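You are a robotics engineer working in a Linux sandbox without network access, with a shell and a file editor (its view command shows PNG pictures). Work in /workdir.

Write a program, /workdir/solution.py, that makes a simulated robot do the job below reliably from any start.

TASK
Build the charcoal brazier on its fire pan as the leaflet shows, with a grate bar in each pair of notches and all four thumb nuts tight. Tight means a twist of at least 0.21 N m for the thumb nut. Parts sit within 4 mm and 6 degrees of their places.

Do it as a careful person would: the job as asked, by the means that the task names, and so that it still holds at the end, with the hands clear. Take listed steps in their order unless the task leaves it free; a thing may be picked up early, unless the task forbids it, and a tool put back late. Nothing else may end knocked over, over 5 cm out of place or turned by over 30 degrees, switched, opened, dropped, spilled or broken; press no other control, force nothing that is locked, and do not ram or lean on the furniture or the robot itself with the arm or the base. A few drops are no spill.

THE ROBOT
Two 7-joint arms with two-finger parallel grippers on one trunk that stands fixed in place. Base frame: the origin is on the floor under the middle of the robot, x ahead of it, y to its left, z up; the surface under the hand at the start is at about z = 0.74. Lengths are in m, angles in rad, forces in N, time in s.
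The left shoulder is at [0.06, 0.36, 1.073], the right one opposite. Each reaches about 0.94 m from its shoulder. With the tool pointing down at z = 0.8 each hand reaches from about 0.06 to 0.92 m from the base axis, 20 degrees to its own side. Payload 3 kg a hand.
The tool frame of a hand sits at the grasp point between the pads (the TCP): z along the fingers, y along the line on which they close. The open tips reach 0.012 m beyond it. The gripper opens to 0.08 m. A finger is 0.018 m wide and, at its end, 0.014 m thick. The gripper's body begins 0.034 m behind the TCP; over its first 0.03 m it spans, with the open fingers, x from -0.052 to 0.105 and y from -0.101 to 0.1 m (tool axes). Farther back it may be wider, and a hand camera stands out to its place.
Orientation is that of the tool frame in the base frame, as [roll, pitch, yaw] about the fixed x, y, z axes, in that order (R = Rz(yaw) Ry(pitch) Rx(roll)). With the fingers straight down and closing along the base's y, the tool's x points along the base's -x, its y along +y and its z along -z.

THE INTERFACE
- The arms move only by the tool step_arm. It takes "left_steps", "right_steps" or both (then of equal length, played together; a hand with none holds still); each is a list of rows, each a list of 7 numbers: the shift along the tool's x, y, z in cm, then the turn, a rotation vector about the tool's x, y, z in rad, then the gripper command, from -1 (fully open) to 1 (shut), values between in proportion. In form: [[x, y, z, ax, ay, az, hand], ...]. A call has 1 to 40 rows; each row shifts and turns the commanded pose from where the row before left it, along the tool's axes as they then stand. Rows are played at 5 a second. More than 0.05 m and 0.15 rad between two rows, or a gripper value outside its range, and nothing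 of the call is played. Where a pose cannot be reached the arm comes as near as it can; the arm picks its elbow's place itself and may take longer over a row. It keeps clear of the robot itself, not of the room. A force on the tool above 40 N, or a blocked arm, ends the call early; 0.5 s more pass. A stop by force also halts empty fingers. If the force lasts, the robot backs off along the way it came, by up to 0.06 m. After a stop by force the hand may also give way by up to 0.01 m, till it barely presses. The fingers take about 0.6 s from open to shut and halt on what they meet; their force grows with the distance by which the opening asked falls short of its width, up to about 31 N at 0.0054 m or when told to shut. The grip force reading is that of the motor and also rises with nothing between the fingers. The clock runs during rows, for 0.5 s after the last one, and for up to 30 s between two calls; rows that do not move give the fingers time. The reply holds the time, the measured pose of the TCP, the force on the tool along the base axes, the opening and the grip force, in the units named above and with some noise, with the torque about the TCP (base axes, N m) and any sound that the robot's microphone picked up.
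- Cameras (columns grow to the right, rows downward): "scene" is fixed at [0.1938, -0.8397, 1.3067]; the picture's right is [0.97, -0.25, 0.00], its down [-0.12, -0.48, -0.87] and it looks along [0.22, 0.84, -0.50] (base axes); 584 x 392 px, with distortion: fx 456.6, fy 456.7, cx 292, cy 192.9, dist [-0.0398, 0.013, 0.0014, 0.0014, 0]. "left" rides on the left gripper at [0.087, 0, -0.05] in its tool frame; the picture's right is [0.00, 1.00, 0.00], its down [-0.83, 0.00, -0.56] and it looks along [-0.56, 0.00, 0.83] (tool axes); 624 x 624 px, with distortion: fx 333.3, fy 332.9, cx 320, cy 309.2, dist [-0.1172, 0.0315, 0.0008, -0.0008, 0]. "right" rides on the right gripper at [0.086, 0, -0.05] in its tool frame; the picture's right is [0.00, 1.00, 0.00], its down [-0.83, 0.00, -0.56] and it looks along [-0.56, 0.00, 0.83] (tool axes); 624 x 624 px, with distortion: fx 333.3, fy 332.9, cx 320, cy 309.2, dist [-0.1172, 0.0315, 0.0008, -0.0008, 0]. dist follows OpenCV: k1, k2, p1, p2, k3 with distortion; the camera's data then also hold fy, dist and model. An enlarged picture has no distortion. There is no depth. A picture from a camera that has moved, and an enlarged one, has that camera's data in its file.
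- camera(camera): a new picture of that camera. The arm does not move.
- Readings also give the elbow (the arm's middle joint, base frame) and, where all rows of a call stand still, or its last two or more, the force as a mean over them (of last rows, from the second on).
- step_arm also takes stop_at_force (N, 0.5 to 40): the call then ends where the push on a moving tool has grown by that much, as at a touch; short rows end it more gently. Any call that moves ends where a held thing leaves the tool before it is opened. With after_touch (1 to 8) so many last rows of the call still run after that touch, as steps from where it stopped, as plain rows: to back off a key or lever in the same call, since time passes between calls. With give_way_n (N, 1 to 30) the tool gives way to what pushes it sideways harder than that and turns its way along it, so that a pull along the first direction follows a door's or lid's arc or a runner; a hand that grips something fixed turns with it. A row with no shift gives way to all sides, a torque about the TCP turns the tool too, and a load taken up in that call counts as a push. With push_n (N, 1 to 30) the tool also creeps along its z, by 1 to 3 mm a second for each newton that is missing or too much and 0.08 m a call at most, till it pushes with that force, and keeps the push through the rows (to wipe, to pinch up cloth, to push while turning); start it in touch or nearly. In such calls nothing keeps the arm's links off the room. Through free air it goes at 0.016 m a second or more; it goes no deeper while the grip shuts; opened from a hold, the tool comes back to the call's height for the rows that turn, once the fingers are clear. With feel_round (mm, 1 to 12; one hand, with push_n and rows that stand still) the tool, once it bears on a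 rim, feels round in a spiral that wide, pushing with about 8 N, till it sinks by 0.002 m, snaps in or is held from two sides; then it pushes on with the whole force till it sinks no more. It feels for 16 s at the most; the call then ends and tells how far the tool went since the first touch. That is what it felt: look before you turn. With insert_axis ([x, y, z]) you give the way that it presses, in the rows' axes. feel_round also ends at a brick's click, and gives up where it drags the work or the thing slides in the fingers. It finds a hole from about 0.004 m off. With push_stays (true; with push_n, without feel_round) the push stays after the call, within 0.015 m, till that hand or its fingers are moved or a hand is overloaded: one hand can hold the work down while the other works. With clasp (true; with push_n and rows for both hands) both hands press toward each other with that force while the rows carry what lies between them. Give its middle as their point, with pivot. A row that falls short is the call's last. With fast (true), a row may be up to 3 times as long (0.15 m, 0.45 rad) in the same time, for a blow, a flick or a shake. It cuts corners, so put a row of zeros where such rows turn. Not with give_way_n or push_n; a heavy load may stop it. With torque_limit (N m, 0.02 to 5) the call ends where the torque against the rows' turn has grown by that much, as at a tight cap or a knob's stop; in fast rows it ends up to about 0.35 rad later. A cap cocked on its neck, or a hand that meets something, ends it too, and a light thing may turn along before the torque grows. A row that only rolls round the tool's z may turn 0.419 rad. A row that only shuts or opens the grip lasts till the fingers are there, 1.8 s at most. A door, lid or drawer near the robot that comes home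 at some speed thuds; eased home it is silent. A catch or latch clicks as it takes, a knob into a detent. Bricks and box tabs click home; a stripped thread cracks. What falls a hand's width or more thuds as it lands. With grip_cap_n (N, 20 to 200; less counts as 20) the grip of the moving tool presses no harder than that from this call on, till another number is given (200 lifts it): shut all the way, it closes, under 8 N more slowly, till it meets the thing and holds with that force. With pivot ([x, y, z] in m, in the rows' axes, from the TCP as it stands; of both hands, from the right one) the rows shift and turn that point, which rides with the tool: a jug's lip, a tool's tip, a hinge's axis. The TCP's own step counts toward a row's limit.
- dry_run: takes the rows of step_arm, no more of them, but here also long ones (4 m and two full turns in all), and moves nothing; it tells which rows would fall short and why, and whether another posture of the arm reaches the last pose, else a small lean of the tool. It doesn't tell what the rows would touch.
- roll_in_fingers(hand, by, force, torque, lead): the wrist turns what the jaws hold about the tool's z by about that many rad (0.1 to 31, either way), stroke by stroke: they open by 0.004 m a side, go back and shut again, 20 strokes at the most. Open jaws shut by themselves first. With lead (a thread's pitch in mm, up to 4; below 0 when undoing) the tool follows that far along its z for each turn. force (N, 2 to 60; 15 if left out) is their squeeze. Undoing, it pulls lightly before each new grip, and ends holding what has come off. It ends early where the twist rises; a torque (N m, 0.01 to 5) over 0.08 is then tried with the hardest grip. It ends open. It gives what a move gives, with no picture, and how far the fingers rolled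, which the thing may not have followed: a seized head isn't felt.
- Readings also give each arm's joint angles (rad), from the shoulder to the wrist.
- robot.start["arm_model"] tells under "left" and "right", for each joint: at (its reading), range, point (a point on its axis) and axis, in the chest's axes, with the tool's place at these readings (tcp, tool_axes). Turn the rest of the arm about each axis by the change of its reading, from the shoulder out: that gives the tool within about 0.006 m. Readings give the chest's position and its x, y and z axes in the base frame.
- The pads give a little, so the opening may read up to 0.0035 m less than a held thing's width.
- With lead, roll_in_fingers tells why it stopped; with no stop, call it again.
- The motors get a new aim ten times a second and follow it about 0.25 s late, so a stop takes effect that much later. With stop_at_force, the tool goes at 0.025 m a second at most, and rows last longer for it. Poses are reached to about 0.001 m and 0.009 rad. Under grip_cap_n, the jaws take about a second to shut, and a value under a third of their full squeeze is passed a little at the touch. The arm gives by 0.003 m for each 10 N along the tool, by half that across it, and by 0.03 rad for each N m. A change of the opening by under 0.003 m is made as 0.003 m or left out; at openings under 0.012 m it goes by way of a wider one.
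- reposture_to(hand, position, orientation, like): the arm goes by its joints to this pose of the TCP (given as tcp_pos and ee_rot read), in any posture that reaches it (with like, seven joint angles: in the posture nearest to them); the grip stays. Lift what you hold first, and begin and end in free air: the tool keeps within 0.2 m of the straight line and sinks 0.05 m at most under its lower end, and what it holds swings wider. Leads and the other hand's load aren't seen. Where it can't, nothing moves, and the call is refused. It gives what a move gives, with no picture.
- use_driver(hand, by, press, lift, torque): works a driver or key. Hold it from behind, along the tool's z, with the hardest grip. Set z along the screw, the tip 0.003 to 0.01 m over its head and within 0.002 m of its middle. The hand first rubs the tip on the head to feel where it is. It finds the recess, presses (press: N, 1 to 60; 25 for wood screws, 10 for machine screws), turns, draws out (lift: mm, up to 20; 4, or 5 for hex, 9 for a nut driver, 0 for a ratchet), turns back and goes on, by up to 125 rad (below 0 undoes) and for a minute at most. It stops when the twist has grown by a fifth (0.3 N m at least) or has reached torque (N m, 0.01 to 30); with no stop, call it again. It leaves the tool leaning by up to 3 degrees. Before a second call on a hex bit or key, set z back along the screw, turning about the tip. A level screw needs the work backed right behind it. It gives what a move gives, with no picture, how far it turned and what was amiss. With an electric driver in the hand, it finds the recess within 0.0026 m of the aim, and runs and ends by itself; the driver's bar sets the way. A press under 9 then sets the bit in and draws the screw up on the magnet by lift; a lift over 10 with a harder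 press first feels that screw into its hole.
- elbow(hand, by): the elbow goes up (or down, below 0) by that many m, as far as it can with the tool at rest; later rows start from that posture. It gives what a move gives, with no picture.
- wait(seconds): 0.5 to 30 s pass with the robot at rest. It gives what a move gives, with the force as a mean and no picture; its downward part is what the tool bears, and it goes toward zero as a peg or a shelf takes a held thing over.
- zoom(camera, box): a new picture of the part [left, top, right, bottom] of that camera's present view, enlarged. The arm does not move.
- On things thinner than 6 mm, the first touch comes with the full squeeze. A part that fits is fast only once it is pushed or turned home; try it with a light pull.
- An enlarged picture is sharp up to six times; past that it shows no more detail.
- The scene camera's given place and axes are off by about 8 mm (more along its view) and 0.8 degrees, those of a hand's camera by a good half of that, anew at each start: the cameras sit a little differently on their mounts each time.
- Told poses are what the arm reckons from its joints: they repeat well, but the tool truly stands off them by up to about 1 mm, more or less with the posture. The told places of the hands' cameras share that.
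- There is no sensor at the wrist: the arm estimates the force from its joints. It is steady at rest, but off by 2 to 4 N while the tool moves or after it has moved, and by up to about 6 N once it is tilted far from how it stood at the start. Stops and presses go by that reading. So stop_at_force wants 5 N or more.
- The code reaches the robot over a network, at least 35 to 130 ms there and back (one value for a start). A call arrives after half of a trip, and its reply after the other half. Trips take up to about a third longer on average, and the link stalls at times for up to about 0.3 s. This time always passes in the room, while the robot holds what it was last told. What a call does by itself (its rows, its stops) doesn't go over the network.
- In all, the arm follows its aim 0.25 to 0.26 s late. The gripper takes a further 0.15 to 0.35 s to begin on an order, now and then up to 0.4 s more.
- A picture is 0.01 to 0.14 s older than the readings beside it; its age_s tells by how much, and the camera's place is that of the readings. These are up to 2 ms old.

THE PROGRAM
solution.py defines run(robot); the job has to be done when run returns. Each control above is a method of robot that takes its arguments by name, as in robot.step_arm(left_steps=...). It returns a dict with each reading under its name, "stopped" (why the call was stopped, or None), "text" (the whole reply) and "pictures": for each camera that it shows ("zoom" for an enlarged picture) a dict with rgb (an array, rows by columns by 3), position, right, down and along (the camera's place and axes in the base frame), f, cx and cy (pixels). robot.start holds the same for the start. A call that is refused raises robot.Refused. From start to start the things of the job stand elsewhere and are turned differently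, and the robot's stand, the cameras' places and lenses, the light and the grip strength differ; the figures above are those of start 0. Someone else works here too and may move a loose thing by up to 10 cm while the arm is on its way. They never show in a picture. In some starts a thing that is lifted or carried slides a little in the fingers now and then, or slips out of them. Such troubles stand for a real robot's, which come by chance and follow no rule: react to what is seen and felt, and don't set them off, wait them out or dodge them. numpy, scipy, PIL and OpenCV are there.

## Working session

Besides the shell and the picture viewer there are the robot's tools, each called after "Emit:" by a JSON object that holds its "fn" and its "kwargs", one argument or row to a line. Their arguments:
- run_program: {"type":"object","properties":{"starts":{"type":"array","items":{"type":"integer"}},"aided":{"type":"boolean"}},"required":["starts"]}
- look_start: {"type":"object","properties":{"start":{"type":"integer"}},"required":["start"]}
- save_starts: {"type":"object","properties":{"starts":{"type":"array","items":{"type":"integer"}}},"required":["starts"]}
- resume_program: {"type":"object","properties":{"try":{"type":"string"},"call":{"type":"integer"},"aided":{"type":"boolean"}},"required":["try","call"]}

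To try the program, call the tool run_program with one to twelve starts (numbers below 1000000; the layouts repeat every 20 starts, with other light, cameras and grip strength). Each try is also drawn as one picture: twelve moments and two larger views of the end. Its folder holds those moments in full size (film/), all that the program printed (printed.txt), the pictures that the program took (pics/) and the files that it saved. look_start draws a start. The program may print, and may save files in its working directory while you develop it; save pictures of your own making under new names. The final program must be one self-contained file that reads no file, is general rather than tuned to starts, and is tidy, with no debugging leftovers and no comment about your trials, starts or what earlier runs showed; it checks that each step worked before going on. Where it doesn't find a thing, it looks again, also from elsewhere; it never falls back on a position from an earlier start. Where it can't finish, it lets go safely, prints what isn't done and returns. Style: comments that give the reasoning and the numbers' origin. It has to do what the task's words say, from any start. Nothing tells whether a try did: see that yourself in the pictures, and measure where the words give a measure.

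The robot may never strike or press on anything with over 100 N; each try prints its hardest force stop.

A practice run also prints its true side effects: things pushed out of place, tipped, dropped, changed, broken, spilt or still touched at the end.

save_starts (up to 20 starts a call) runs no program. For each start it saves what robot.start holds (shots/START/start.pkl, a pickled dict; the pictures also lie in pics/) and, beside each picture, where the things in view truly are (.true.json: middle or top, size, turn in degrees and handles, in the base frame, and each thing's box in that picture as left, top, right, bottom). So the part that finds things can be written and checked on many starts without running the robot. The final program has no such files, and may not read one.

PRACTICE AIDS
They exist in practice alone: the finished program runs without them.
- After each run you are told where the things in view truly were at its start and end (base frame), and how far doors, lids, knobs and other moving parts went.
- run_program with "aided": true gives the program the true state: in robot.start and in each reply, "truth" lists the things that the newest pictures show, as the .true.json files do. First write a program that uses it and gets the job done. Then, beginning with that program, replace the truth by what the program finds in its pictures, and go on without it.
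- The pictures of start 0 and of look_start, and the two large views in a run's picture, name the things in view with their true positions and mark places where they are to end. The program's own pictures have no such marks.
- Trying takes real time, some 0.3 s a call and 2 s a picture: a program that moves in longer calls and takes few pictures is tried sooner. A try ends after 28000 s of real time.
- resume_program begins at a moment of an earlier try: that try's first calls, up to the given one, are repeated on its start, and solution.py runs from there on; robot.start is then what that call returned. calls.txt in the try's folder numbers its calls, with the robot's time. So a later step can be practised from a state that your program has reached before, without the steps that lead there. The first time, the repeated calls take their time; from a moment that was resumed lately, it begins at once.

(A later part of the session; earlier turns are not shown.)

View /workdir/tmp/scene0.png

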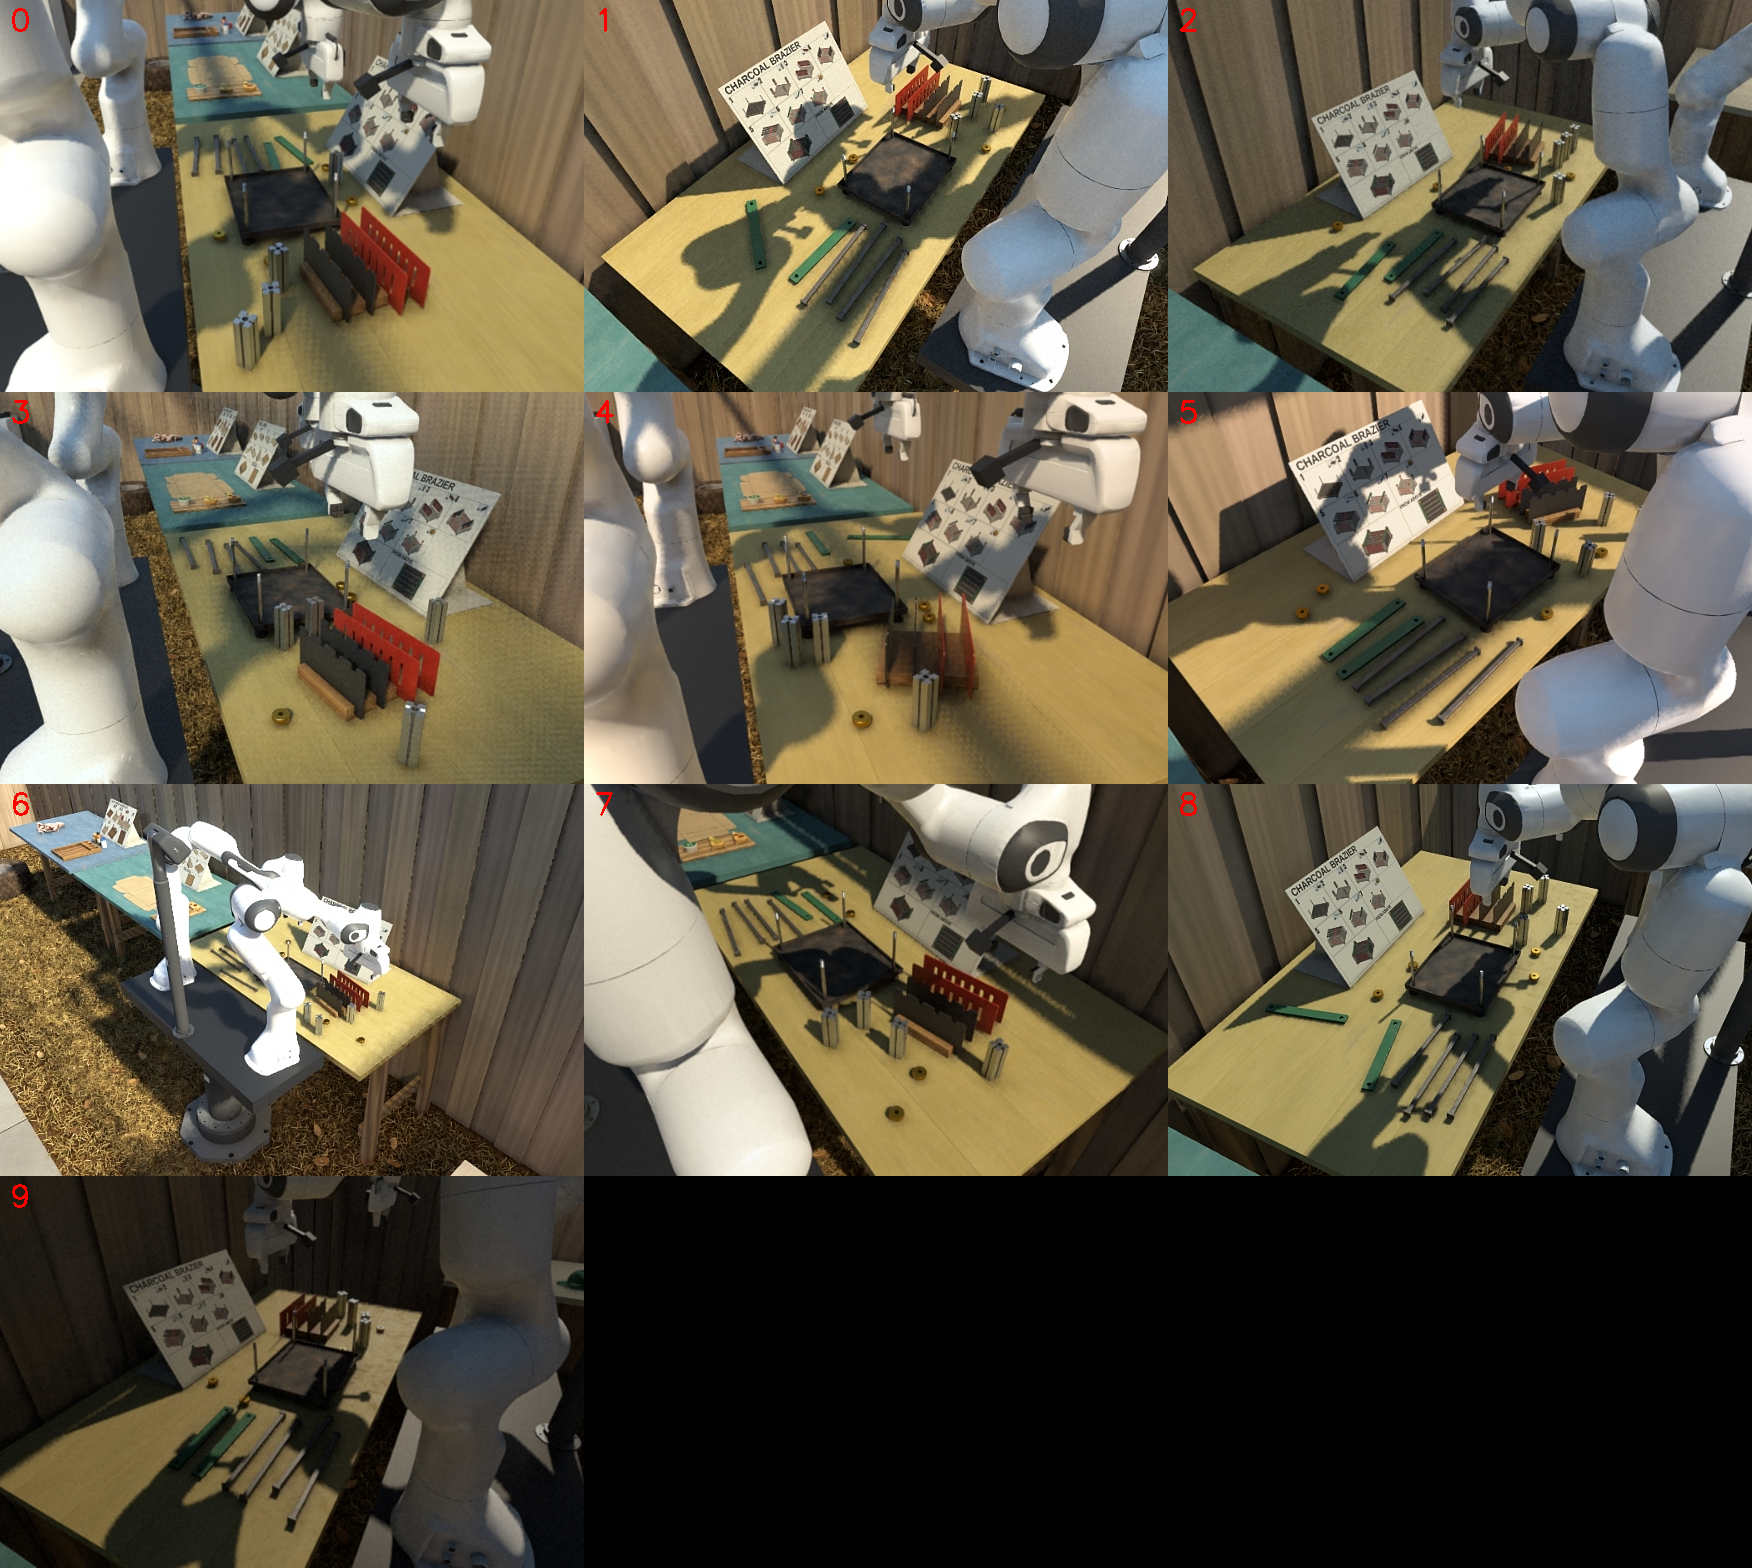

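View /workdir/tmp/scene1.png

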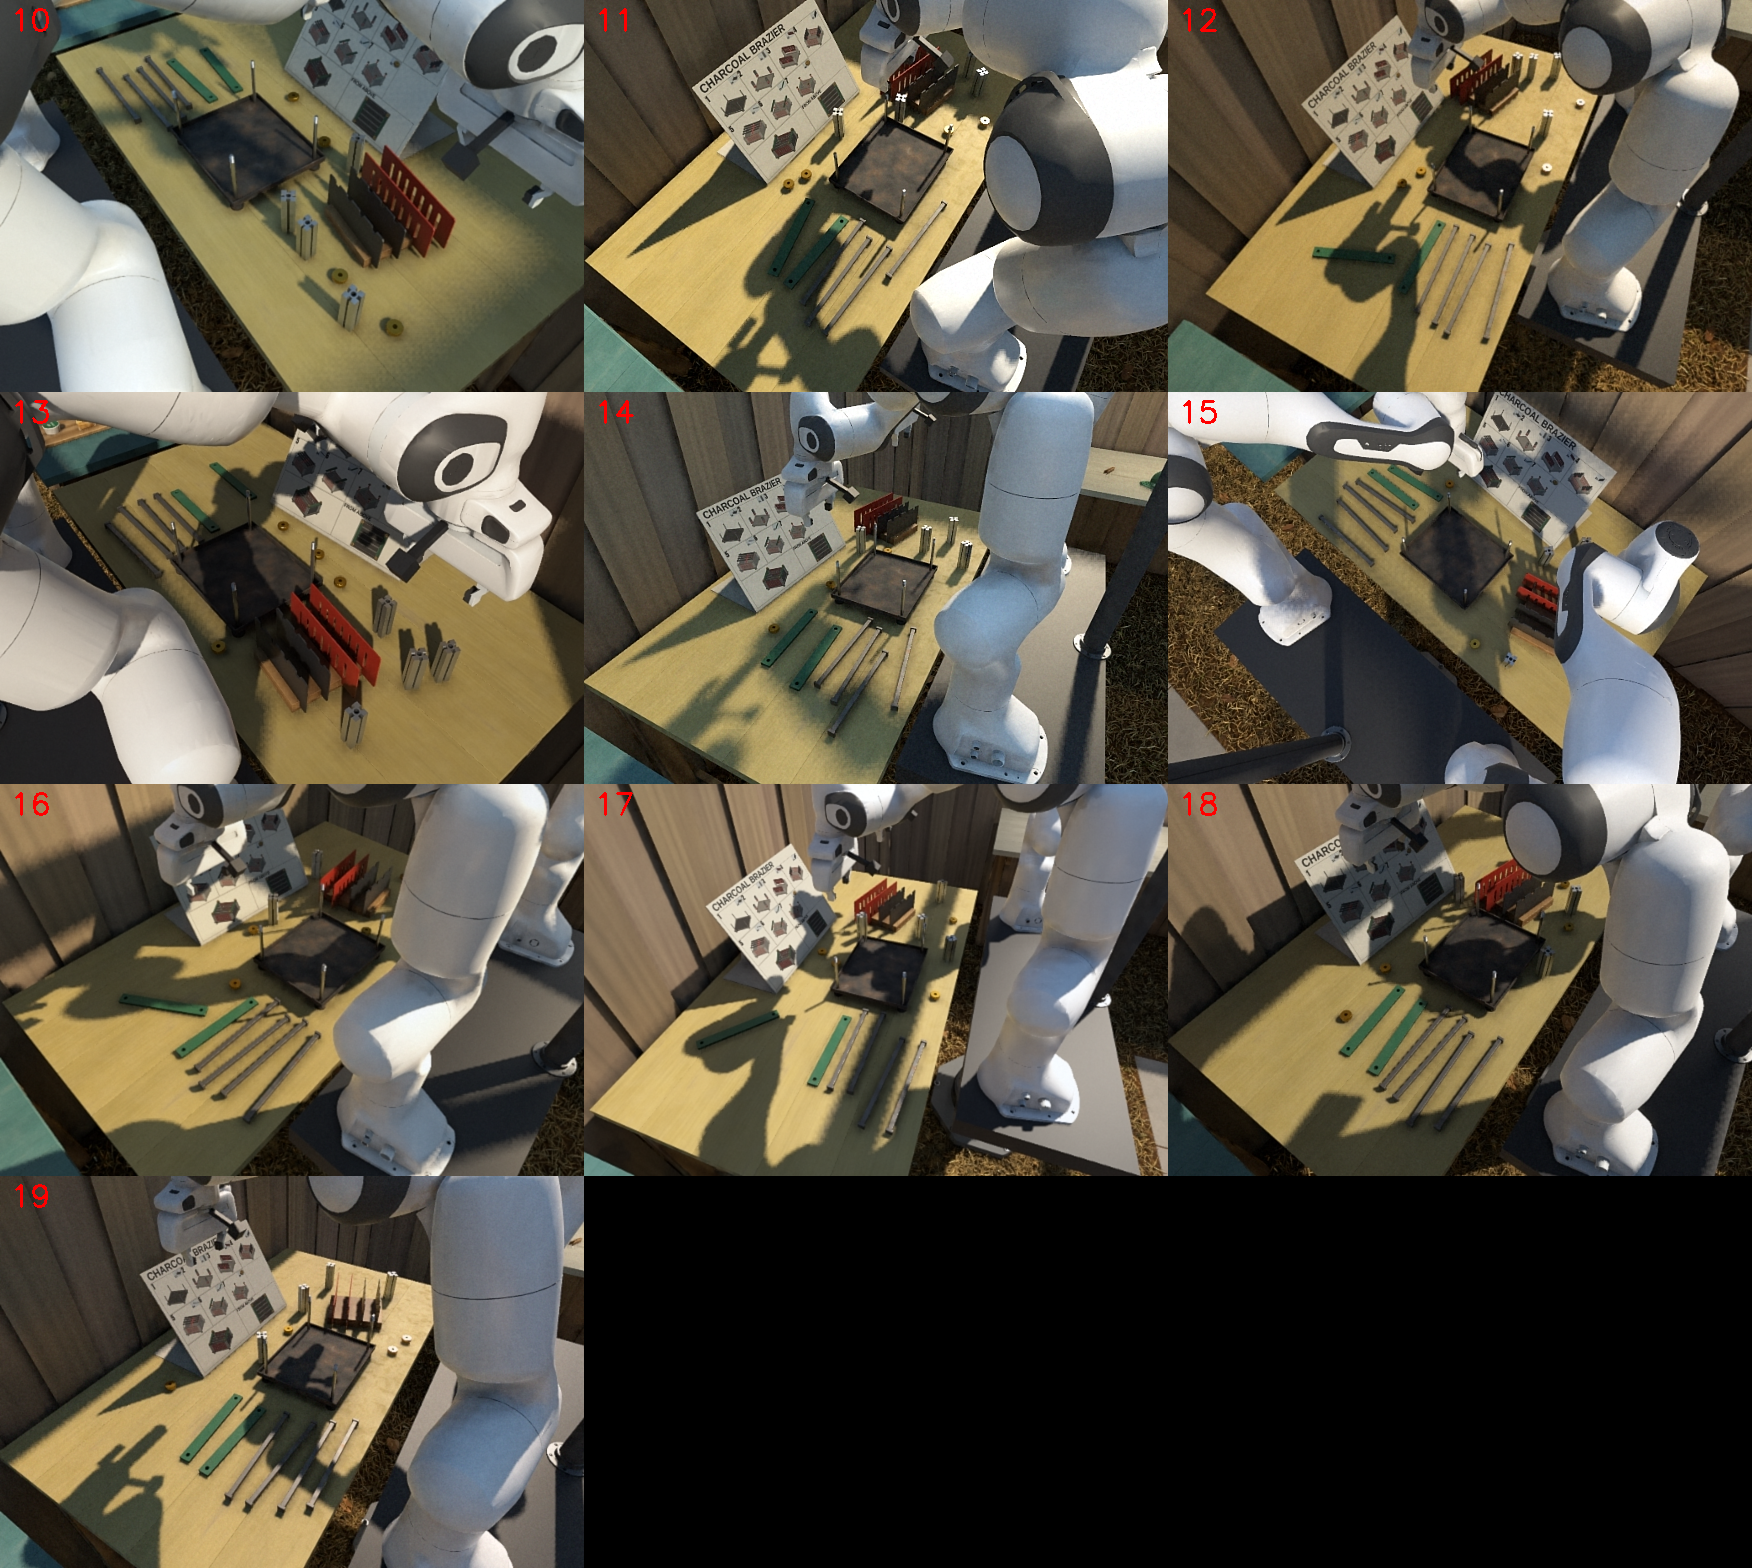

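```bash
cd /workdir; python3 -c "
import json
for s in range(20):
    T={}
    for c in ('scene','left','right'):
        for t in json.load(open(f'shots/{s}/pics/000_{c}.true.json'))['things']:
            T[(t['name'],tuple(t['centre']))]=t
    print('---',s)
    by={}
    for (n,c),t in T.items(): by.setdefault((n,tuple(t['size'])),[]).append((c[0],c[1],int(t['yaw'])))
    for n in sorted(by): print('  ',n[0][:12],n[1] if s<2 else '',sorted(by[n]))
"
```

```text
--- 0
   grate bar (0.248, 0.016, 0.016) [(0.229, 0.398, -96), (0.291, 0.395, -95), (0.352, 0.353, -90), (0.394, 0.363, -89)]
   grooved post (0.026, 0.026, 0.09) [(0.252, -0.365, 140), (0.301, -0.309, -7), (0.335, -0.214, -68), (0.567, 0.14, 36)]
   notched side (0.174, 0.003, 0.086) [(0.409, -0.25, -81), (0.454, -0.243, -81)]
   thumb nut (0.029, 0.029, 0.014) [(0.335, -0.141, 145), (0.572, 0.034, 57)]
   top rail (0.216, 0.026, 0.008) [(0.443, 0.331, -94), (0.513, 0.37, -79)]
   vented wind  (0.214, 0.003, 0.086) [(0.498, -0.237, -81), (0.543, -0.23, -81)]
--- 1
   grate bar (0.248, 0.016, 0.016) [(0.293, 0.426, -84), (0.338, 0.405, -90), (0.387, 0.39, 93), (0.43, 0.422, -88)]
   grooved post (0.026, 0.026, 0.09) [(0.313, -0.241, -63), (0.393, -0.263, 95), (0.4, -0.129, -32), (0.406, -0.359, -45)]
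   notched side (0.174, 0.003, 0.086) [(0.466, -0.219, -89), (0.511, -0.218, -89)]
   thumb nut (0.029, 0.029, 0.014) [(0.601, 0.119, -126), (0.602, 0.273, -60)]
   top rail (0.216, 0.026, 0.008) [(0.478, 0.408, -94), (0.654, 0.467, 142)]
   vented wind  (0.214, 0.003, 0.086) [(0.556, -0.218, -89), (0.601, -0.217, -89)]
--- 2
   grate bar  [(0.35, 0.335, -92), (0.388, 0.31, -90), (0.435, 0.292, -95), (0.497, 0.341, -93)]
   grooved post  [(0.337, -0.088, -106), (0.41, -0.398, -93), (0.412, -0.331, -23), (0.413, -0.272, 150)]
   notched side  [(0.499, -0.292, -80), (0.543, -0.284, -80)]
   thumb nut  [(0.531, -0.16, 148), (0.787, 0.329, -12)]
   top rail  [(0.547, 0.311, -91), (0.617, 0.414, -86)]
   vented wind   [(0.587, -0.276, -80), (0.632, -0.268, -80)]
--- 3
   grate bar  [(0.277, 0.466, -90), (0.339, 0.411, -95), (0.391, 0.359, -94), (0.441, 0.366, -85)]
   grooved post  [(0.384, -0.115, -60), (0.45, -0.109, 99), (0.454, -0.452, -132), (0.674, -0.196, -89)]
   notched side  [(0.407, -0.282, -78), (0.45, -0.272, -78)]
   thumb nut  [(0.568, 0.238, 118), (0.598, 0.027, -62)]
   top rail  [(0.493, 0.425, 88), (0.56, 0.385, -86)]
   vented wind   [(0.494, -0.262, -78), (0.538, -0.252, -78)]
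--- 4
   grate bar  [(0.223, 0.329, -86), (0.281, 0.478, -88), (0.335, 0.468, -88), (0.38, 0.438, -87)]
   grooved post  [(0.249, 0.04, 54), (0.261, -0.038, 156), (0.312, -0.047, 172), (0.417, -0.268, -62)]
   notched side  [(0.426, -0.095, -114), (0.467, -0.114, -114)]
   thumb nut  [(0.33, -0.233, -57), (0.479, 0.374, -45)]
   top rail  [(0.435, 0.573, -88), (0.637, 0.548, -22)]
   vented wind   [(0.508, -0.132, -114), (0.549, -0.151, -114)]
--- 5
   grate bar  [(0.322, 0.281, -88), (0.38, 0.36, -93), (0.433, 0.35, 85), (0.486, 0.346, -89)]
   grooved post  [(0.324, -0.339, 4), (0.349, -0.117, 87), (0.422, -0.331, -154), (0.484, -0.108, 143)]
   notched side  [(0.523, -0.249, -114), (0.564, -0.267, -114)]
   thumb nut  [(0.331, 0.057, -144), (0.72, 0.428, -19)]
   top rail  [(0.528, 0.364, -91), (0.59, 0.357, -87)]
   vented wind   [(0.606, -0.285, -114), (0.647, -0.303, -114)]
--- 6
   grate bar  [(0.225, 0.128, -85), (0.284, 0.306, -92), (0.324, 0.29, -92), (0.369, 0.296, -89)]
   grooved post  [(0.239, -0.388, -40), (0.26, -0.298, 150), (0.391, -0.428, 98), (0.549, -0.458, 18)]
   notched side  [(0.388, -0.301, -98), (0.432, -0.307, -98)]
   thumb nut  [(0.33, -0.54, 109), (0.531, 0.161, 156)]
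   top rail  [(0.433, 0.245, -92), (0.537, 0.359, 60)]
   vented wind   [(0.477, -0.313, -98), (0.522, -0.319, -98)]
--- 7
   grate bar  [(0.277, 0.419, -99), (0.338, 0.438, -92), (0.377, 0.431, -92), (0.437, 0.388, -91)]
   grooved post  [(0.313, -0.106, -143), (0.397, -0.1, -41), (0.41, -0.205, -152), (0.529, -0.35, -8)]
   notched side  [(0.485, -0.201, -75), (0.529, -0.19, -75)]
   thumb nut  [(0.412, -0.274, -179), (0.612, 0.304, -12)]
   top rail  [(0.488, 0.46, -84), (0.561, 0.398, -89)]
   vented wind   [(0.572, -0.178, -75), (0.616, -0.167, -75)]
--- 8
   grate bar  [(0.339, 0.314, -89), (0.381, 0.329, -90), (0.42, 0.348, -90), (0.476, 0.295, -93)]
   grooved post  [(0.327, -0.305, 152), (0.415, -0.207, 125), (0.434, -0.459, 117), (0.461, -0.377, 169)]
   notched side  [(0.51, -0.298, -89), (0.555, -0.297, -89)]
   thumb nut  [(0.358, -0.17, -39), (0.672, 0.18, 148)]
   top rail  [(0.555, 0.346, -77), (0.801, 0.316, -166)]
   vented wind   [(0.6, -0.297, -89), (0.645, -0.296, -89)]
--- 9
   grate bar  [(0.285, 0.333, -89), (0.331, 0.285, -94), (0.383, 0.331, -89), (0.427, 0.324, -90)]
   grooved post  [(0.36, -0.237, -110), (0.375, -0.289, -157), (0.447, -0.385, 76), (0.509, -0.446, 139)]
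   notched side  [(0.494, -0.277, -88), (0.539, -0.276, -88)]
   thumb nut  [(0.337, -0.374, 153), (0.666, 0.156, 89)]
   top rail  [(0.498, 0.337, -89), (0.557, 0.34, -88)]
   vented wind   [(0.584, -0.274, -88), (0.629, -0.273, -88)]
--- 10
   grate bar  [(0.299, 0.414, -90), (0.346, 0.346, -89), (0.388, 0.357, -90), (0.422, 0.39, -91)]
   grooved post  [(0.373, -0.379, -78), (0.399, -0.226, -175), (0.408, -0.157, -127), (0.608, -0.111, 34)]
   notched side  [(0.489, -0.245, -98), (0.533, -0.252, -98)]
   thumb nut  [(0.414, -0.305, 161), (0.606, -0.014, 82)]
   top rail  [(0.476, 0.367, -88), (0.559, 0.365, -95)]
   vented wind   [(0.578, -0.258, -98), (0.623, -0.264, -98)]
--- 11
   grate bar  [(0.241, 0.198, 86), (0.291, 0.381, -93), (0.34, 0.386, -90), (0.378, 0.356, -89)]
   grooved post  [(0.336, -0.332, 148), (0.393, -0.387, -85), (0.48, -0.109, 20), (0.595, 0.03, 28)]
   notched side  [(0.423, -0.235, -101), (0.468, -0.243, -101)]
   thumb nut  [(0.335, -0.145, -28), (0.602, 0.25, -171)]
   top rail  [(0.427, 0.358, -92), (0.502, 0.359, -76)]
   vented wind   [(0.512, -0.252, -101), (0.556, -0.26, -101)]
--- 12
   grate bar  [(0.225, 0.456, -82), (0.294, 0.483, -90), (0.336, 0.476, -87), (0.386, 0.47, -86)]
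   grooved post  [(0.293, -0.071, 17), (0.347, -0.344, 27), (0.422, -0.306, -170), (0.472, -0.288, -109)]
   notched side  [(0.464, -0.14, -107), (0.507, -0.153, -107)]
   thumb nut  [(0.238, 0.063, 170), (0.596, 0.291, -62)]
   top rail  [(0.437, 0.46, -90), (0.598, 0.536, -160)]
   vented wind   [(0.55, -0.166, -107), (0.594, -0.179, -107)]
--- 13
   grate bar  [(0.245, 0.259, -86), (0.297, 0.302, -87), (0.342, 0.298, -92), (0.39, 0.298, -91)]
   grooved post  [(0.323, -0.416, -91), (0.485, -0.401, 146), (0.533, -0.281, 175), (0.541, -0.424, -24)]
   notched side  [(0.301, -0.248, -97), (0.346, -0.253, -97)]
   thumb nut  [(0.557, -0.13, 19), (0.58, -0.03, 56)]
   top rail  [(0.442, 0.305, 89), (0.597, 0.362, 88)]
   vented wind   [(0.391, -0.258, -97), (0.436, -0.263, -97)]
--- 14
   grate bar  [(0.238, 0.266, -78), (0.298, 0.374, 88), (0.338, 0.308, -88), (0.384, 0.286, 87)]
   grooved post  [(0.227, -0.201, 144), (0.308, -0.337, -158), (0.37, -0.237, -11), (0.562, -0.136, 11)]
   notched side  [(0.476, -0.294, -106), (0.519, -0.306, -106)]
   thumb nut  [(0.475, -0.165, -71), (0.552, 0.078, -84)]
   top rail  [(0.439, 0.328, -87), (0.535, 0.303, -89)]
   vented wind   [(0.562, -0.319, -106), (0.606, -0.331, -106)]
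--- 15
   grate bar  [(0.264, 0.411, -91), (0.335, 0.412, -95), (0.394, 0.438, -92), (0.445, 0.419, -86)]
   grooved post  [(0.304, -0.208, -79), (0.495, -0.379, -76), (0.618, -0.097, -132), (0.717, -0.162, 130)]
   notched side  [(0.41, -0.225, -78), (0.454, -0.215, -78)]
   thumb nut  [(0.285, -0.106, -33), (0.633, 0.303, -171)]
   top rail  [(0.496, 0.434, 91), (0.563, 0.396, -83)]
   vented wind   [(0.498, -0.206, -78), (0.542, -0.197, -78)]
--- 16
   grate bar  [(0.241, 0.418, -84), (0.299, 0.411, -91), (0.34, 0.429, -93), (0.384, 0.41, -90)]
   grooved post  [(0.6, 0.076, -141), (0.657, -0.188, -163)]
   notched side  [(0.429, -0.192, -83), (0.474, -0.186, -83)]
   thumb nut  [(0.374, -0.064, -95), (0.436, -0.372, 110), (0.497, 0.319, 32), (0.61, 0.146, -22)]
   top rail  [(0.436, 0.427, -94), (0.579, 0.476, -149)]
   vented wind   [(0.519, -0.181, -83), (0.563, -0.175, -83)]
--- 17
   grate bar  [(0.28, 0.445, -94), (0.336, 0.452, -95), (0.397, 0.387, -90), (0.444, 0.393, -89)]
   grooved post  [(0.271, -0.027, 37), (0.364, -0.374, 149), (0.382, -0.113, 47), (0.576, -0.057, 152)]
   notched side  [(0.469, -0.188, -105), (0.512, -0.2, -105)]
   thumb nut  [(0.277, 0.151, -163), (0.667, 0.075, -85)]
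   top rail  [(0.487, 0.41, -90), (0.742, 0.433, -131)]
   vented wind   [(0.556, -0.212, -105), (0.599, -0.223, -105)]
--- 18
   grate bar  [(0.288, 0.413, -90), (0.344, 0.439, -87), (0.391, 0.413, -93), (0.434, 0.41, -90)]
   grooved post  [(0.3, 0.061, 156), (0.34, -0.193, -53), (0.559, -0.344, -85), (0.64, -0.052, 54)]
   notched side  [(0.428, -0.127, -102), (0.472, -0.137, -102)]
   thumb nut  [(0.403, -0.291, -113), (0.623, 0.446, -7)]
   top rail  [(0.487, 0.412, -83), (0.564, 0.413, -87)]
   vented wind   [(0.516, -0.146, -102), (0.56, -0.155, -102)]
--- 19
   grate bar  [(0.277, 0.267, -88), (0.322, 0.298, 92), (0.37, 0.322, -93), (0.426, 0.33, -87)]
   grooved post  [(0.413, -0.451, -49), (0.598, 0.063, 37), (0.621, -0.404, 11), (0.627, -0.219, 150)]
   notched side  [(0.406, -0.308, -69), (0.448, -0.292, -69)]
   thumb nut  [(0.296, -0.157, 33), (0.605, -0.088, -164)]
   top rail  [(0.498, 0.327, -91), (0.563, 0.323, -86)]
   vented wind   [(0.49, -0.275, -69), (0.531, -0.259, -69)]
```

Emit:
{"fn": "look_start", "kwargs": {
  "start": 1
}}

```text
time_s: 0.0
left_tcp_pos: [0.4804, 0.0682, 1.0384]
left_ee_rot: [-3.142, 0.0, -3.141]
left_contact_force: [0.0, 0.0, 0.0]
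left_ft_torque: [0.0, 0.0, 0.0]
left_width: 0.0801
left_grasp_force: 0.0
left_joint angles: [0.48, -0.072, 0.126, 2.241, 0.01, 0.97, 0.599]
left_elbow: [0.108, 0.3231, 1.394]
right_tcp_pos: [0.5294, -0.3133, 1.068]
right_ee_rot: [-3.142, 0.0, 3.14]
right_contact_force: [0.0, 0.0, 0.0]
right_ft_torque: [0.0, 0.0, 0.0]
right_width: 0.0801
right_grasp_force: 0.1
right_joint angles: [0.023, -0.222, 0.073, 2.325, 0.019, 1.037, 0.086]
right_elbow: [0.071, -0.354, 1.3989]
chest position: [-0.0, 0.0, 1.0731]
chest axes: [[1.0, 0.0, 0.0], [0.0, 1.0, 0.0], [0.0, 0.0, 1.0]]
pictures: runs/002_start1/pics/000_scene.png, runs/002_start1/pics/000_right.png, runs/002_start1/pics/000_left.png
```

View /workdir/runs/002_start1/pics/000_scene.png

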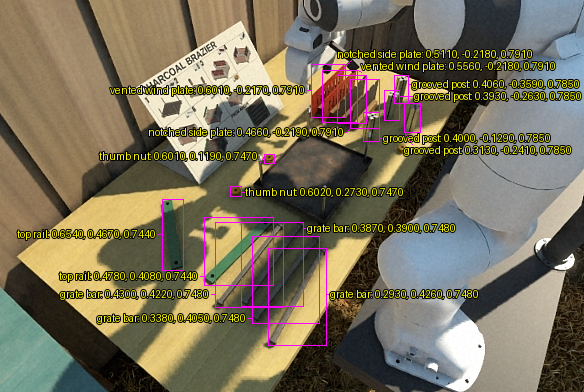

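```bash
cd /workdir; cat > solution.py <<'EOF'
import numpy as np, cv2, pickle
from scipy.spatial.transform import Rotation as Rot

def Rdown(yaw, tilt=0.0):
    # yaw = direction of the tool's x (camera side) in the base frame
    return Rot.from_euler('z', yaw).as_matrix() @ Rot.from_euler('y', tilt).as_matrix() @ np.diag([1., -1., -1.])

class H:
    def __init__(s, robot, name):
        s.r, s.n = robot, name
        s.upd(robot.start); s.g = -1
    def upd(s, rep):
        s.p = np.array(rep[s.n + '_tcp_pos']); s.R = Rot.from_euler('xyz', rep[s.n + '_ee_rot']).as_matrix(); s.rep = rep
    def go(s, p, R, **kw):
        p = np.array(p, float)
        rv = Rot.from_matrix(s.R.T @ R).as_rotvec()
        n = int(max(1, np.ceil(np.linalg.norm(p - s.p) / 0.04), np.ceil(np.linalg.norm(rv) / 0.14)))
        rows = []; Rc = s.R
        for i in range(n):
            rows.append(list(Rc.T @ (p - s.p) / n * 100) + list(rv / n) + [s.g])
            Rc = Rc @ Rot.from_rotvec(rv / n).as_matrix()
        rep = s.r.step_arm(**{s.n + '_steps': rows}, **kw)
        s.upd(rep)
        print(s.n, np.round(p, 4), '->', s.p, rep['stopped'], list(rep['pictures'].keys()))
        return rep

def run(robot):
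    L, Rr = H(robot, 'left'), H(robot, 'right')
    print(robot.start.get('truth'))
    # leaflet
    rep = L.go([0.45, 0.07, 1.1], Rdown(np.pi, 0.0))
    print(rep['text'])
    rep = L.go([0.55, 0.07, 1.05], Rdown(np.pi, 0.3))
    rep = robot.camera(camera='left')
    print(rep['text'], rep.keys())
    robot.camera(camera='scene')
    for b in ([130,15,290,190],[150,40,230,120],[200,20,280,100],[160,100,240,180],[200,80,280,160]):
        rep = robot.zoom(camera='scene', box=b)
    print(rep['text'], {k:v for k,v in rep['pictures']['zoom'].items() if k!='rgb'}, rep['pictures']['zoom']['rgb'].shape)
    L.go([0.55, 0.07, 1.1], Rdown(np.pi, 0.0))
    L.go([0.50, 0.07, 1.1], Rdown(np.pi/2, 0.0))
    L.go([0.50, 0.07, 1.1], Rdown(np.pi/2, 0.0))
    robot.camera(camera='left')
EOF
```

```text
(no output)
```

Emit:
{"fn": "run_program", "kwargs": {
  "starts": [1],
  "aided": true
}}

```text
start 1: the program ran to its end; ended at 9 s after 13 calls; force stops 0; side effects: none; picture: runs/003_start1/film.png
truly, at the start (base frame, m): grooved post middle [0.4, -0.129, 0.785], turned -32.0 degrees; grate bar middle [0.293, 0.426, 0.748], turned -84.0 degrees; grooved post middle [0.393, -0.263, 0.785], turned 95.0 degrees; grate bar middle [0.338, 0.405, 0.748], turned -90.0 degrees; grooved post middle [0.406, -0.359, 0.785], turned -45.0 degrees; grate bar middle [0.387, 0.39, 0.748], turned 93.0 degrees; grooved post middle [0.313, -0.241, 0.785], turned -63.0 degrees; grate bar middle [0.43, 0.422, 0.748], turned -88.0 degrees; vented wind plate middle [0.556, -0.218, 0.791], turned -89.0 degrees; notched side plate middle [0.466, -0.219, 0.791], turned -89.0 degrees; top rail middle [0.478, 0.408, 0.744], turned -94.0 degrees; vented wind plate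 middle [0.601, -0.217, 0.791], turned -89.0 degrees; notched side plate middle [0.511, -0.218, 0.791], turned -89.0 degrees; top rail middle [0.654, 0.467, 0.744], turned 142.0 degrees; thumb nut middle [0.602, 0.273, 0.747], turned -60.0 degrees; thumb nut middle [0.601, 0.119, 0.747], turned -126.0 degrees
truly, at the end (base frame, m): grooved post middle [0.4, -0.129, 0.785], turned -32.0 degrees; grate bar middle [0.293, 0.426, 0.748], turned -84.0 degrees; grooved post middle [0.393, -0.263, 0.785], turned 95.0 degrees; grate bar middle [0.338, 0.405, 0.748], turned -90.0 degrees; grooved post middle [0.406, -0.359, 0.785], turned -45.0 degrees; grate bar middle [0.387, 0.39, 0.748], turned 93.0 degrees; grooved post middle [0.313, -0.241, 0.785], turned -63.0 degrees; grate bar middle [0.43, 0.422, 0.748], turned -88.0 degrees; vented wind plate middle [0.556, -0.218, 0.791], turned -89.0 degrees; notched side plate middle [0.466, -0.219, 0.791], turned -89.0 degrees; top rail middle [0.478, 0.408, 0.744], turned -94.0 degrees; vented wind plate middle [0.601, -0.217, 0.791], turned -89.0 degrees; notched side plate middle [0.511, -0.218, 0.791], turned -89.0 degrees; top rail middle [0.654, 0.467, 0.744], turned 142.0 degrees; thumb nut middle [0.602, 0.273, 0.747], turned -60.0 degrees; thumb nut middle [0.327, -0.345, 0.747], turned -171.0 degrees
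-89.0, 'tilt': 0, 'foot_top_z': [0.748, 0.834]}, {'name': 'notched side plate', 'centre': [0.466, -0.219, 0.791], 'size': [0.174, 0.003, 0.086], 'yaw': -89.0, 'tilt': 0, 'foot_top_z': [0.748, 0.834]}, {'name': 'top rail', 'centre': [0.478, 0.408, 0.744], 'size': [0.216, 0.026, 0.008], 'yaw': -94.0, 'tilt': 0, 'foot_top_z': [0.74, 0.748]}, {'name': 'vented wind plate', 'centre': [0.601, -0.217, 0.791], 'size': [0.214, 0.003, 0.086], 'yaw': -89.0, 'tilt': 0, 'foot_top_z': [0.748, 0.834]}, {'name': 'notched side plate', 'centre': [0.511, -0.218, 0.791], 'size': [0.174, 0.003, 0.086], 'yaw': -89.0, 'tilt': 0, 'foot_top_z': [0.748, 0.834]}, {'name': 'top rail', 'centre': [0.654, 0.467, 0.744], 'size': [0.216, 0.026, 0.008], 'yaw': 142.0, 'tilt': 0, 'foot_top_z': [0.74, 0.748]}, {'name': 'thumb nut', 'centre': [0.602, 0.273, 0.747], 'size': [0.029, 0.029, 0.014], 'yaw': -60.0, 'tilt': 0, 'foot_top_z': [0.74, 0.754]}, {'name': 'thumb nut', 'centre': [0.601, 0.119, 0.747], 'size': [0.029, 0.029, 0.014], 'yaw': -126.0, 'tilt': 0, 'foot_top_z': [0.74, 0.754]}]
left [0.45 0.07 1.1 ] -> [0.4503 0.0705 1.0997] None []
time_s: 1.0
left_tcp_pos: [0.4503, 0.0705, 1.0997]
left_ee_rot: [-3.142, 0.002, -3.14]
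left_contact_force: [1.3, -0.5, -0.1]
left_ft_torque: [0.03, -0.01, -0.13]
left_width: 0.0801
left_grasp_force: 0.2
left_joint angles: [0.49, -0.209, 0.14, 2.227, 0.031, 1.121, 0.614]
left_elbow: [0.067, 0.3431, 1.3989]
right_tcp_pos: [0.5297, -0.3134, 1.0679]
right_ee_rot: [-3.142, 0.0, 3.14]
right_contact_force: [0.5, 0.3, 1.3]
right_ft_torque: [0.11, 0.03, -0.04]
right_width: 0.0801
right_grasp_force: 0.0
right_joint angles: [0.023, -0.222, 0.073, 2.325, 0.019, 1.037, 0.086]
right_elbow: [0.071, -0.354, 1.3989]
left joints allow a turn about the tool's z of: [4.363, -1.396]
chest position: [0.0002, -0.0001, 1.0731]
chest axes: [[1.0, 0.0, -0.0002], [0.0, 1.0, 0.0001], [0.0002, -0.0001, 1.0]]
left [0.55 0.07 1.05] -> [0.5493 0.0689 1.05  ] None []
taken dict_keys(['stopped', 'text', 'taken', 'truth', 'pictures'])
4.84 times; it has an f, cx and cy of its own {'position': array([0.0808, 0.7519, 1.5502]), 'right': array([-0.8311, -0.5562,  0.    ]), 'down': array([-0.4229,  0.632 , -0.6494]), 'along': array([ 0.3612, -0.5397, -0.7604]), 'f': 1865.4, 'cx': 545.6, 'cy': 550.9, 'age_s': 0.115} (391, 584, 3)
left [0.55 0.07 1.1 ] -> [0.5495 0.0705 1.1007] None []
left [0.5  0.07 1.1 ] -> [0.5007 0.0708 1.0998] None []
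left [0.5  0.07 1.1 ] -> [0.5004 0.0693 1.1001] None []
```

```bash
cd /workdir; ls -R runs/003_start1; cat runs/003_start1/calls.txt; python3 -c "
import cv2,glob,numpy as np
fs=sorted(glob.glob('runs/003_start1/pics/*zoom*.png'))
ims=[cv2.imread(f) for f in fs]
print([i.shape for i in ims])
ims+=[ims[0]*0]
cv2.imwrite('tmp/a.png',np.vstack([np.hstack(ims[i*2:i*2+2]) for i in range(3)]))
"
```

```text
runs/003_start1:
calls.txt
film
film.png
pics
printed.txt
solution.py

runs/003_start1/film:
00_0s.png
01_0s.png
02_3s.png
03_3s.png
04_3s.png
05_3s.png
06_8s.png
07_8s.png
08_8s.png
09_8s.png
10_9s.png
11_9s.png

runs/003_start1/pics:
000_left.json
000_left.png
000_right.json
000_right.png
000_scene.json
000_scene.png
003_left.json
003_left.png
004_scene.json
004_scene.png
005_zoom.json
005_zoom.png
006_zoom.json
006_zoom.png
007_zoom.json
007_zoom.png
008_zoom.json
008_zoom.png
009_zoom.json
009_zoom.png
014_left.json
014_left.png
1 1.0 s step_arm
2 2.2 s step_arm
3 2.4 s camera
4 2.5 s camera
5 2.7 s zoom
6 2.8 s zoom
7 2.9 s zoom
8 3.0 s zoom
9 3.2 s zoom
10 4.4 s step_arm
11 7.5 s step_arm
12 8.3 s step_arm
13 8.4 s camera
[(391, 584, 3), (391, 584, 3), (391, 584, 3), (391, 584, 3), (391, 584, 3)]
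```

View /workdir/tmp/a.png

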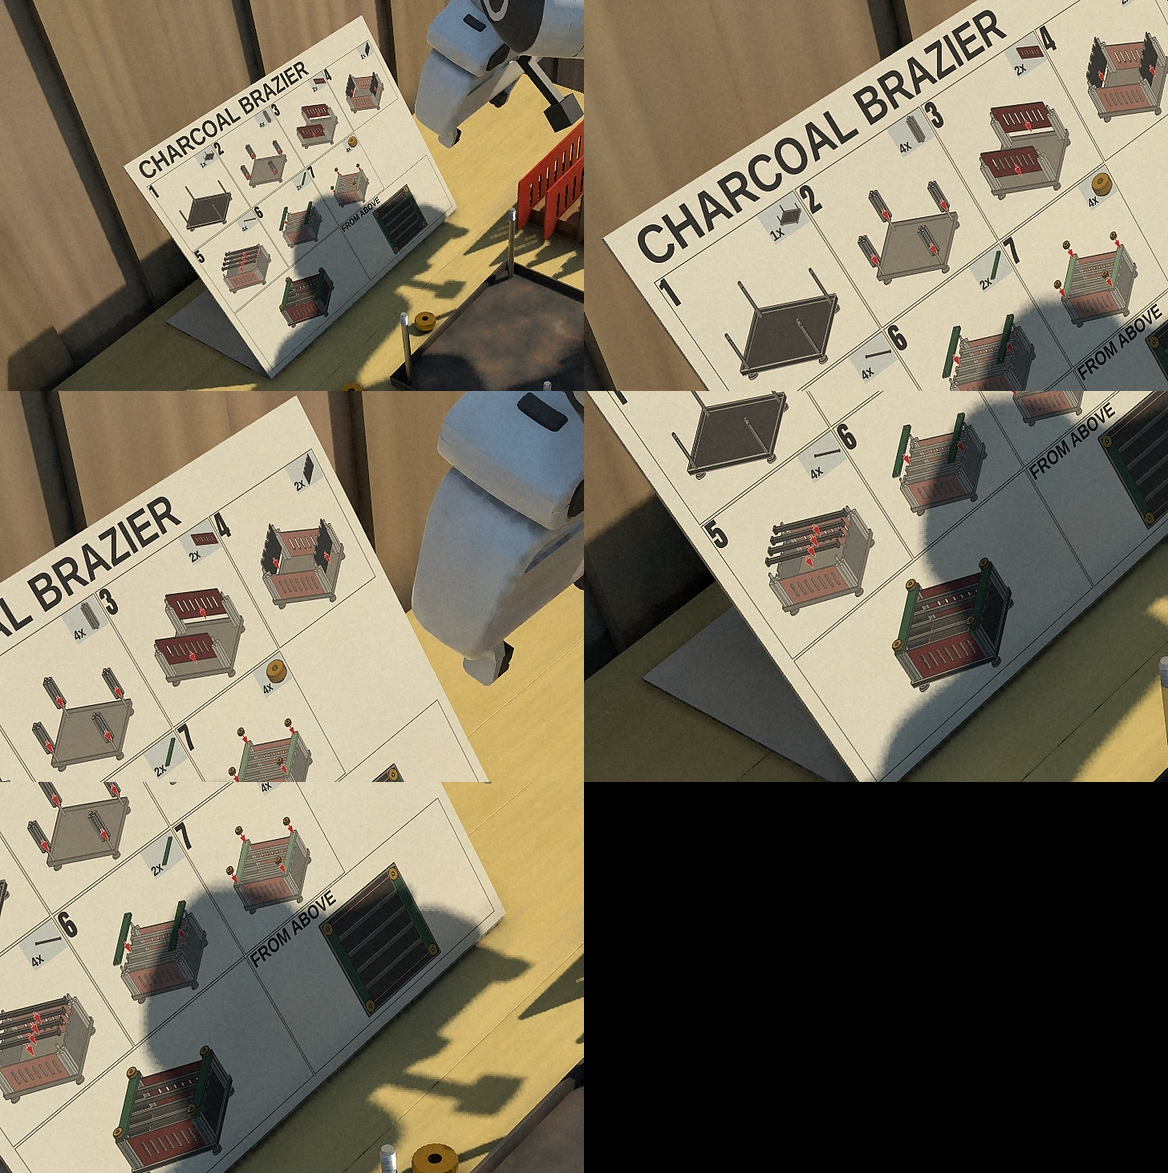

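```bash
cd /workdir; cat > lib0.py <<'EOF'
import numpy as np, cv2, pickle
from scipy.spatial.transform import Rotation as Rot

def Rdown(yaw, tilt=0.0):
    # yaw = direction of the tool's x (camera side) in the base frame
    return Rot.from_euler('z', yaw).as_matrix() @ Rot.from_euler('y', tilt).as_matrix() @ np.diag([1., -1., -1.])

class H:
    def __init__(s, robot, name):
        s.r, s.n = robot, name
        s.upd(robot.start); s.g = -1
    def upd(s, rep):
        s.p = np.array(rep[s.n + '_tcp_pos']); s.R = Rot.from_euler('xyz', rep[s.n + '_ee_rot']).as_matrix(); s.rep = rep
    def go(s, p, R, step=0.04, **kw):
        p = np.array(p, float)
        rv = Rot.from_matrix(s.R.T @ R).as_rotvec()
        n = int(max(1, np.ceil(np.linalg.norm(p - s.p) / step), np.ceil(np.linalg.norm(rv) / 0.14)))
        rows = []; Rc = s.R
        for i in range(n):
            rows.append(list(Rc.T @ (p - s.p) / n * 100) + list(rv / n) + [s.g])
            Rc = Rc @ Rot.from_rotvec(rv / n).as_matrix()
        rep = s.r.step_arm(**{s.n + '_steps': rows}, **kw)
        s.upd(rep)
        print(s.n, np.round(p, 4), '->', s.p, rep['stopped'], rep[s.n+'_joint angles'], rep[s.n+'_contact_force'], rep[s.n+'_width'])
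        return rep
    def zoom_at(s, pt, half):
        pic = s.r.camera(camera=s.n)['pictures'][s.n]
        d = np.array(pt) - pic['position']
        x, y, z = d @ pic['right'], d @ pic['down'], d @ pic['along']
        x /= z; y /= z; r2 = x*x+y*y; k = 1 + pic['dist'][0]*r2 + pic['dist'][1]*r2*r2
        u, v = pic['f']*x*k + pic['cx'], pic['f']*y*k + pic['cy']
        return s.r.zoom(camera=s.n, box=[int(u-half), int(v-half), int(u+half), int(v+half)])
EOF
cat lib0.py > solution.py; cat >> solution.py <<'EOF'
def run(robot):
    L, Rr = H(robot, 'left'), H(robot, 'right')
    # leaflet, upright
    L.go([0.52, 0.10, 1.05], Rdown(np.pi, -0.3))
    robot.camera(camera='left')
    for b in ([150,150,330,330],[300,150,480,330],[150,250,330,430],[300,250,480,430]):
        robot.zoom(camera='left', box=b)
    # pan
    L.go([0.40, 0.10, 1.0], Rdown(np.pi, 0.0))
    robot.camera(camera='left')
    for b in ([100,50,330,280],[300,50,530,280],[100,200,330,430],[300,200,530,430]):
        robot.zoom(camera='left', box=b)
    L.go([0.42, 0.30, 0.85], Rdown(np.pi, 0.0))
    L.zoom_at([0.43,0.30,0.748], 60)
    L.zoom_at([0.478,0.31,0.748], 60)
    L.go([0.60, 0.273, 0.85], Rdown(np.pi, 0.0))
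    L.zoom_at([0.602,0.273,0.748], 52)
    L.go([0.45, 0.40, 1.0], Rdown(np.pi, 0.0))
    robot.camera(camera='left')
    Rr.go([0.42,-0.25,1.0], Rdown(np.pi, 0.0))
    robot.camera(camera='right')
    Rr.go([0.393,-0.263,0.88], Rdown(np.pi, 0.0))
    Rr.zoom_at([0.393,-0.263,0.83], 60)
    Rr.zoom_at([0.393,-0.263,0.79], 100)
    Rr.go([0.393,-0.263,0.95], Rdown(np.pi, 0.0))
    Rr.go([0.42,-0.219,0.93], Rdown(np.pi, -0.3))
    Rr.zoom_at([0.466,-0.219,0.79], 200)
    Rr.go([0.55,-0.219,0.93], Rdown(np.pi, 0))
    Rr.zoom_at([0.556,-0.219,0.79], 200)
EOF
```

```text
(no output)
```

Emit:
{"fn": "run_program", "kwargs": {
  "starts": [1]
}}

```text
start 1: the program ran to its end; ended at 19 s after 36 calls; force stops 1, the hardest at 40 N; side effects: none; picture: runs/004_start1/film.png
truly, at the start (base frame, m): grooved post middle [0.4, -0.129, 0.785], turned -32.0 degrees; grate bar middle [0.293, 0.426, 0.748], turned -84.0 degrees; grooved post middle [0.393, -0.263, 0.785], turned 95.0 degrees; grate bar middle [0.338, 0.405, 0.748], turned -90.0 degrees; grooved post middle [0.406, -0.359, 0.785], turned -45.0 degrees; grate bar middle [0.387, 0.39, 0.748], turned 93.0 degrees; grooved post middle [0.313, -0.241, 0.785], turned -63.0 degrees; grate bar middle [0.43, 0.422, 0.748], turned -88.0 degrees; vented wind plate middle [0.556, -0.218, 0.791], turned -89.0 degrees; notched side plate middle [0.466, -0.219, 0.791], turned -89.0 degrees; top rail middle [0.478, 0.408, 0.744], turned -94.0 degrees; vented wind plate middle [0.601, -0.217, 0.791], turned -89.0 degrees; notched side plate middle [0.511, -0.218, 0.791], turned -89.0 degrees; top rail middle [0.654, 0.467, 0.744], turned 142.0 degrees; thumb nut middle [0.602, 0.273, 0.747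], turned -60.0 degrees; thumb nut middle [0.601, 0.119, 0.747], turned -126.0 degrees
truly, at the end (base frame, m): grooved post middle [0.4, -0.129, 0.785], turned -32.0 degrees; grate bar middle [0.293, 0.426, 0.748], turned -84.0 degrees; grooved post middle [0.393, -0.263, 0.785], turned 95.0 degrees; grate bar middle [0.338, 0.405, 0.748], turned -90.0 degrees; grooved post middle [0.406, -0.359, 0.785], turned -45.0 degrees; grate bar middle [0.387, 0.39, 0.748], turned 93.0 degrees; grooved post middle [0.313, -0.241, 0.785], turned -63.0 degrees; grate bar middle [0.43, 0.422, 0.748], turned -88.0 degrees; vented wind plate middle [0.556, -0.218, 0.791], turned -89.0 degrees; notched side plate middle [0.466, -0.219, 0.791], turned -89.0 degrees; top rail middle [0.478, 0.408, 0.744], turned -94.0 degrees; vented wind plate middle [0.601, -0.217, 0.791], turned -89.0 degrees; notched side plate middle [0.511, -0.218, 0.791], turned -89.0 degrees; top rail middle [0.654, 0.467, 0.744], turned 142.0 degrees; thumb nut middle [0.602, 0.273, 0.747], turned -60.0 degrees; thumb nut middle [0.601, 0.119, 0.747], turned -126.0 degrees
left [0.52 0.1  1.05] -> [0.5205 0.1    1.0497] None [0.41, 0.119, 0.059, 1.936, 0.133, 1.356, 0.419] [0.2, 0.3, 0.1] 0.0801
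left [0.4 0.1 1. ] -> [0.3998 0.1001 0.9998] None [0.485, -0.267, 0.171, 2.559, 0.051, 0.846, 0.62] [2.6, -0.4, 0.1] 0.0801
left [0.42 0.3  0.85] -> [0.4191 0.2994 0.8505] None [0.262, -0.038, -0.098, 2.838, -0.01, 0.344, 0.173] [1.1, 1.1, 1.0] 0.0801
left [0.6   0.273 0.85 ] -> [0.5463 0.2807 0.8492] stopped in row 5 (left hand): the force on the tool passed its limit at 40 N (the readings are from after the stop); the commanded pose is now the measured one [0.244, 0.246, -0.077, 2.417, 0.044, 0.49, 0.119] [0.3, 1.1, 0.1] 0.0801
left [0.45 0.4  1.  ] -> [0.4498 0.3998 0.9997] None [0.093, -0.384, -0.199, 2.665, -0.096, 0.857, -0.031] [1.4, 0.1, -0.4] 0.0801
right [ 0.42 -0.25  1.  ] -> [ 0.4197 -0.2503  0.999 ] None [0.122, -0.436, 0.18, 2.712, 0.098, 0.86, 0.223] [0.6, 1.2, 0.1] 0.0801
right [ 0.393 -0.263  0.88 ] -> [ 0.3932 -0.2629  0.8815] None [0.11, -0.201, 0.197, 2.892, 0.091, 0.449, 0.222] [0.2, 0.7, 1.1] 0.0801
right [ 0.393 -0.263  0.95 ] -> [ 0.393  -0.2627  0.9494] None [0.127, -0.426, 0.176, 2.855, 0.112, 0.709, 0.204] [1.7, 1.0, -0.3] 0.0801
right [ 0.42  -0.219  0.93 ] -> [ 0.4198 -0.219   0.93  ] None [0.143, -0.103, 0.195, 2.548, 0.136, 0.981, 0.237] [1.8, -0.3, 0.8] 0.0801
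right [ 0.55  -0.219  0.93 ] -> [ 0.5496 -0.2191  0.9295] None [0.113, 0.101, 0.166, 2.344, -0.021, 0.705, 0.293] [-0.5, 0.4, 0.7] 0.0801
```

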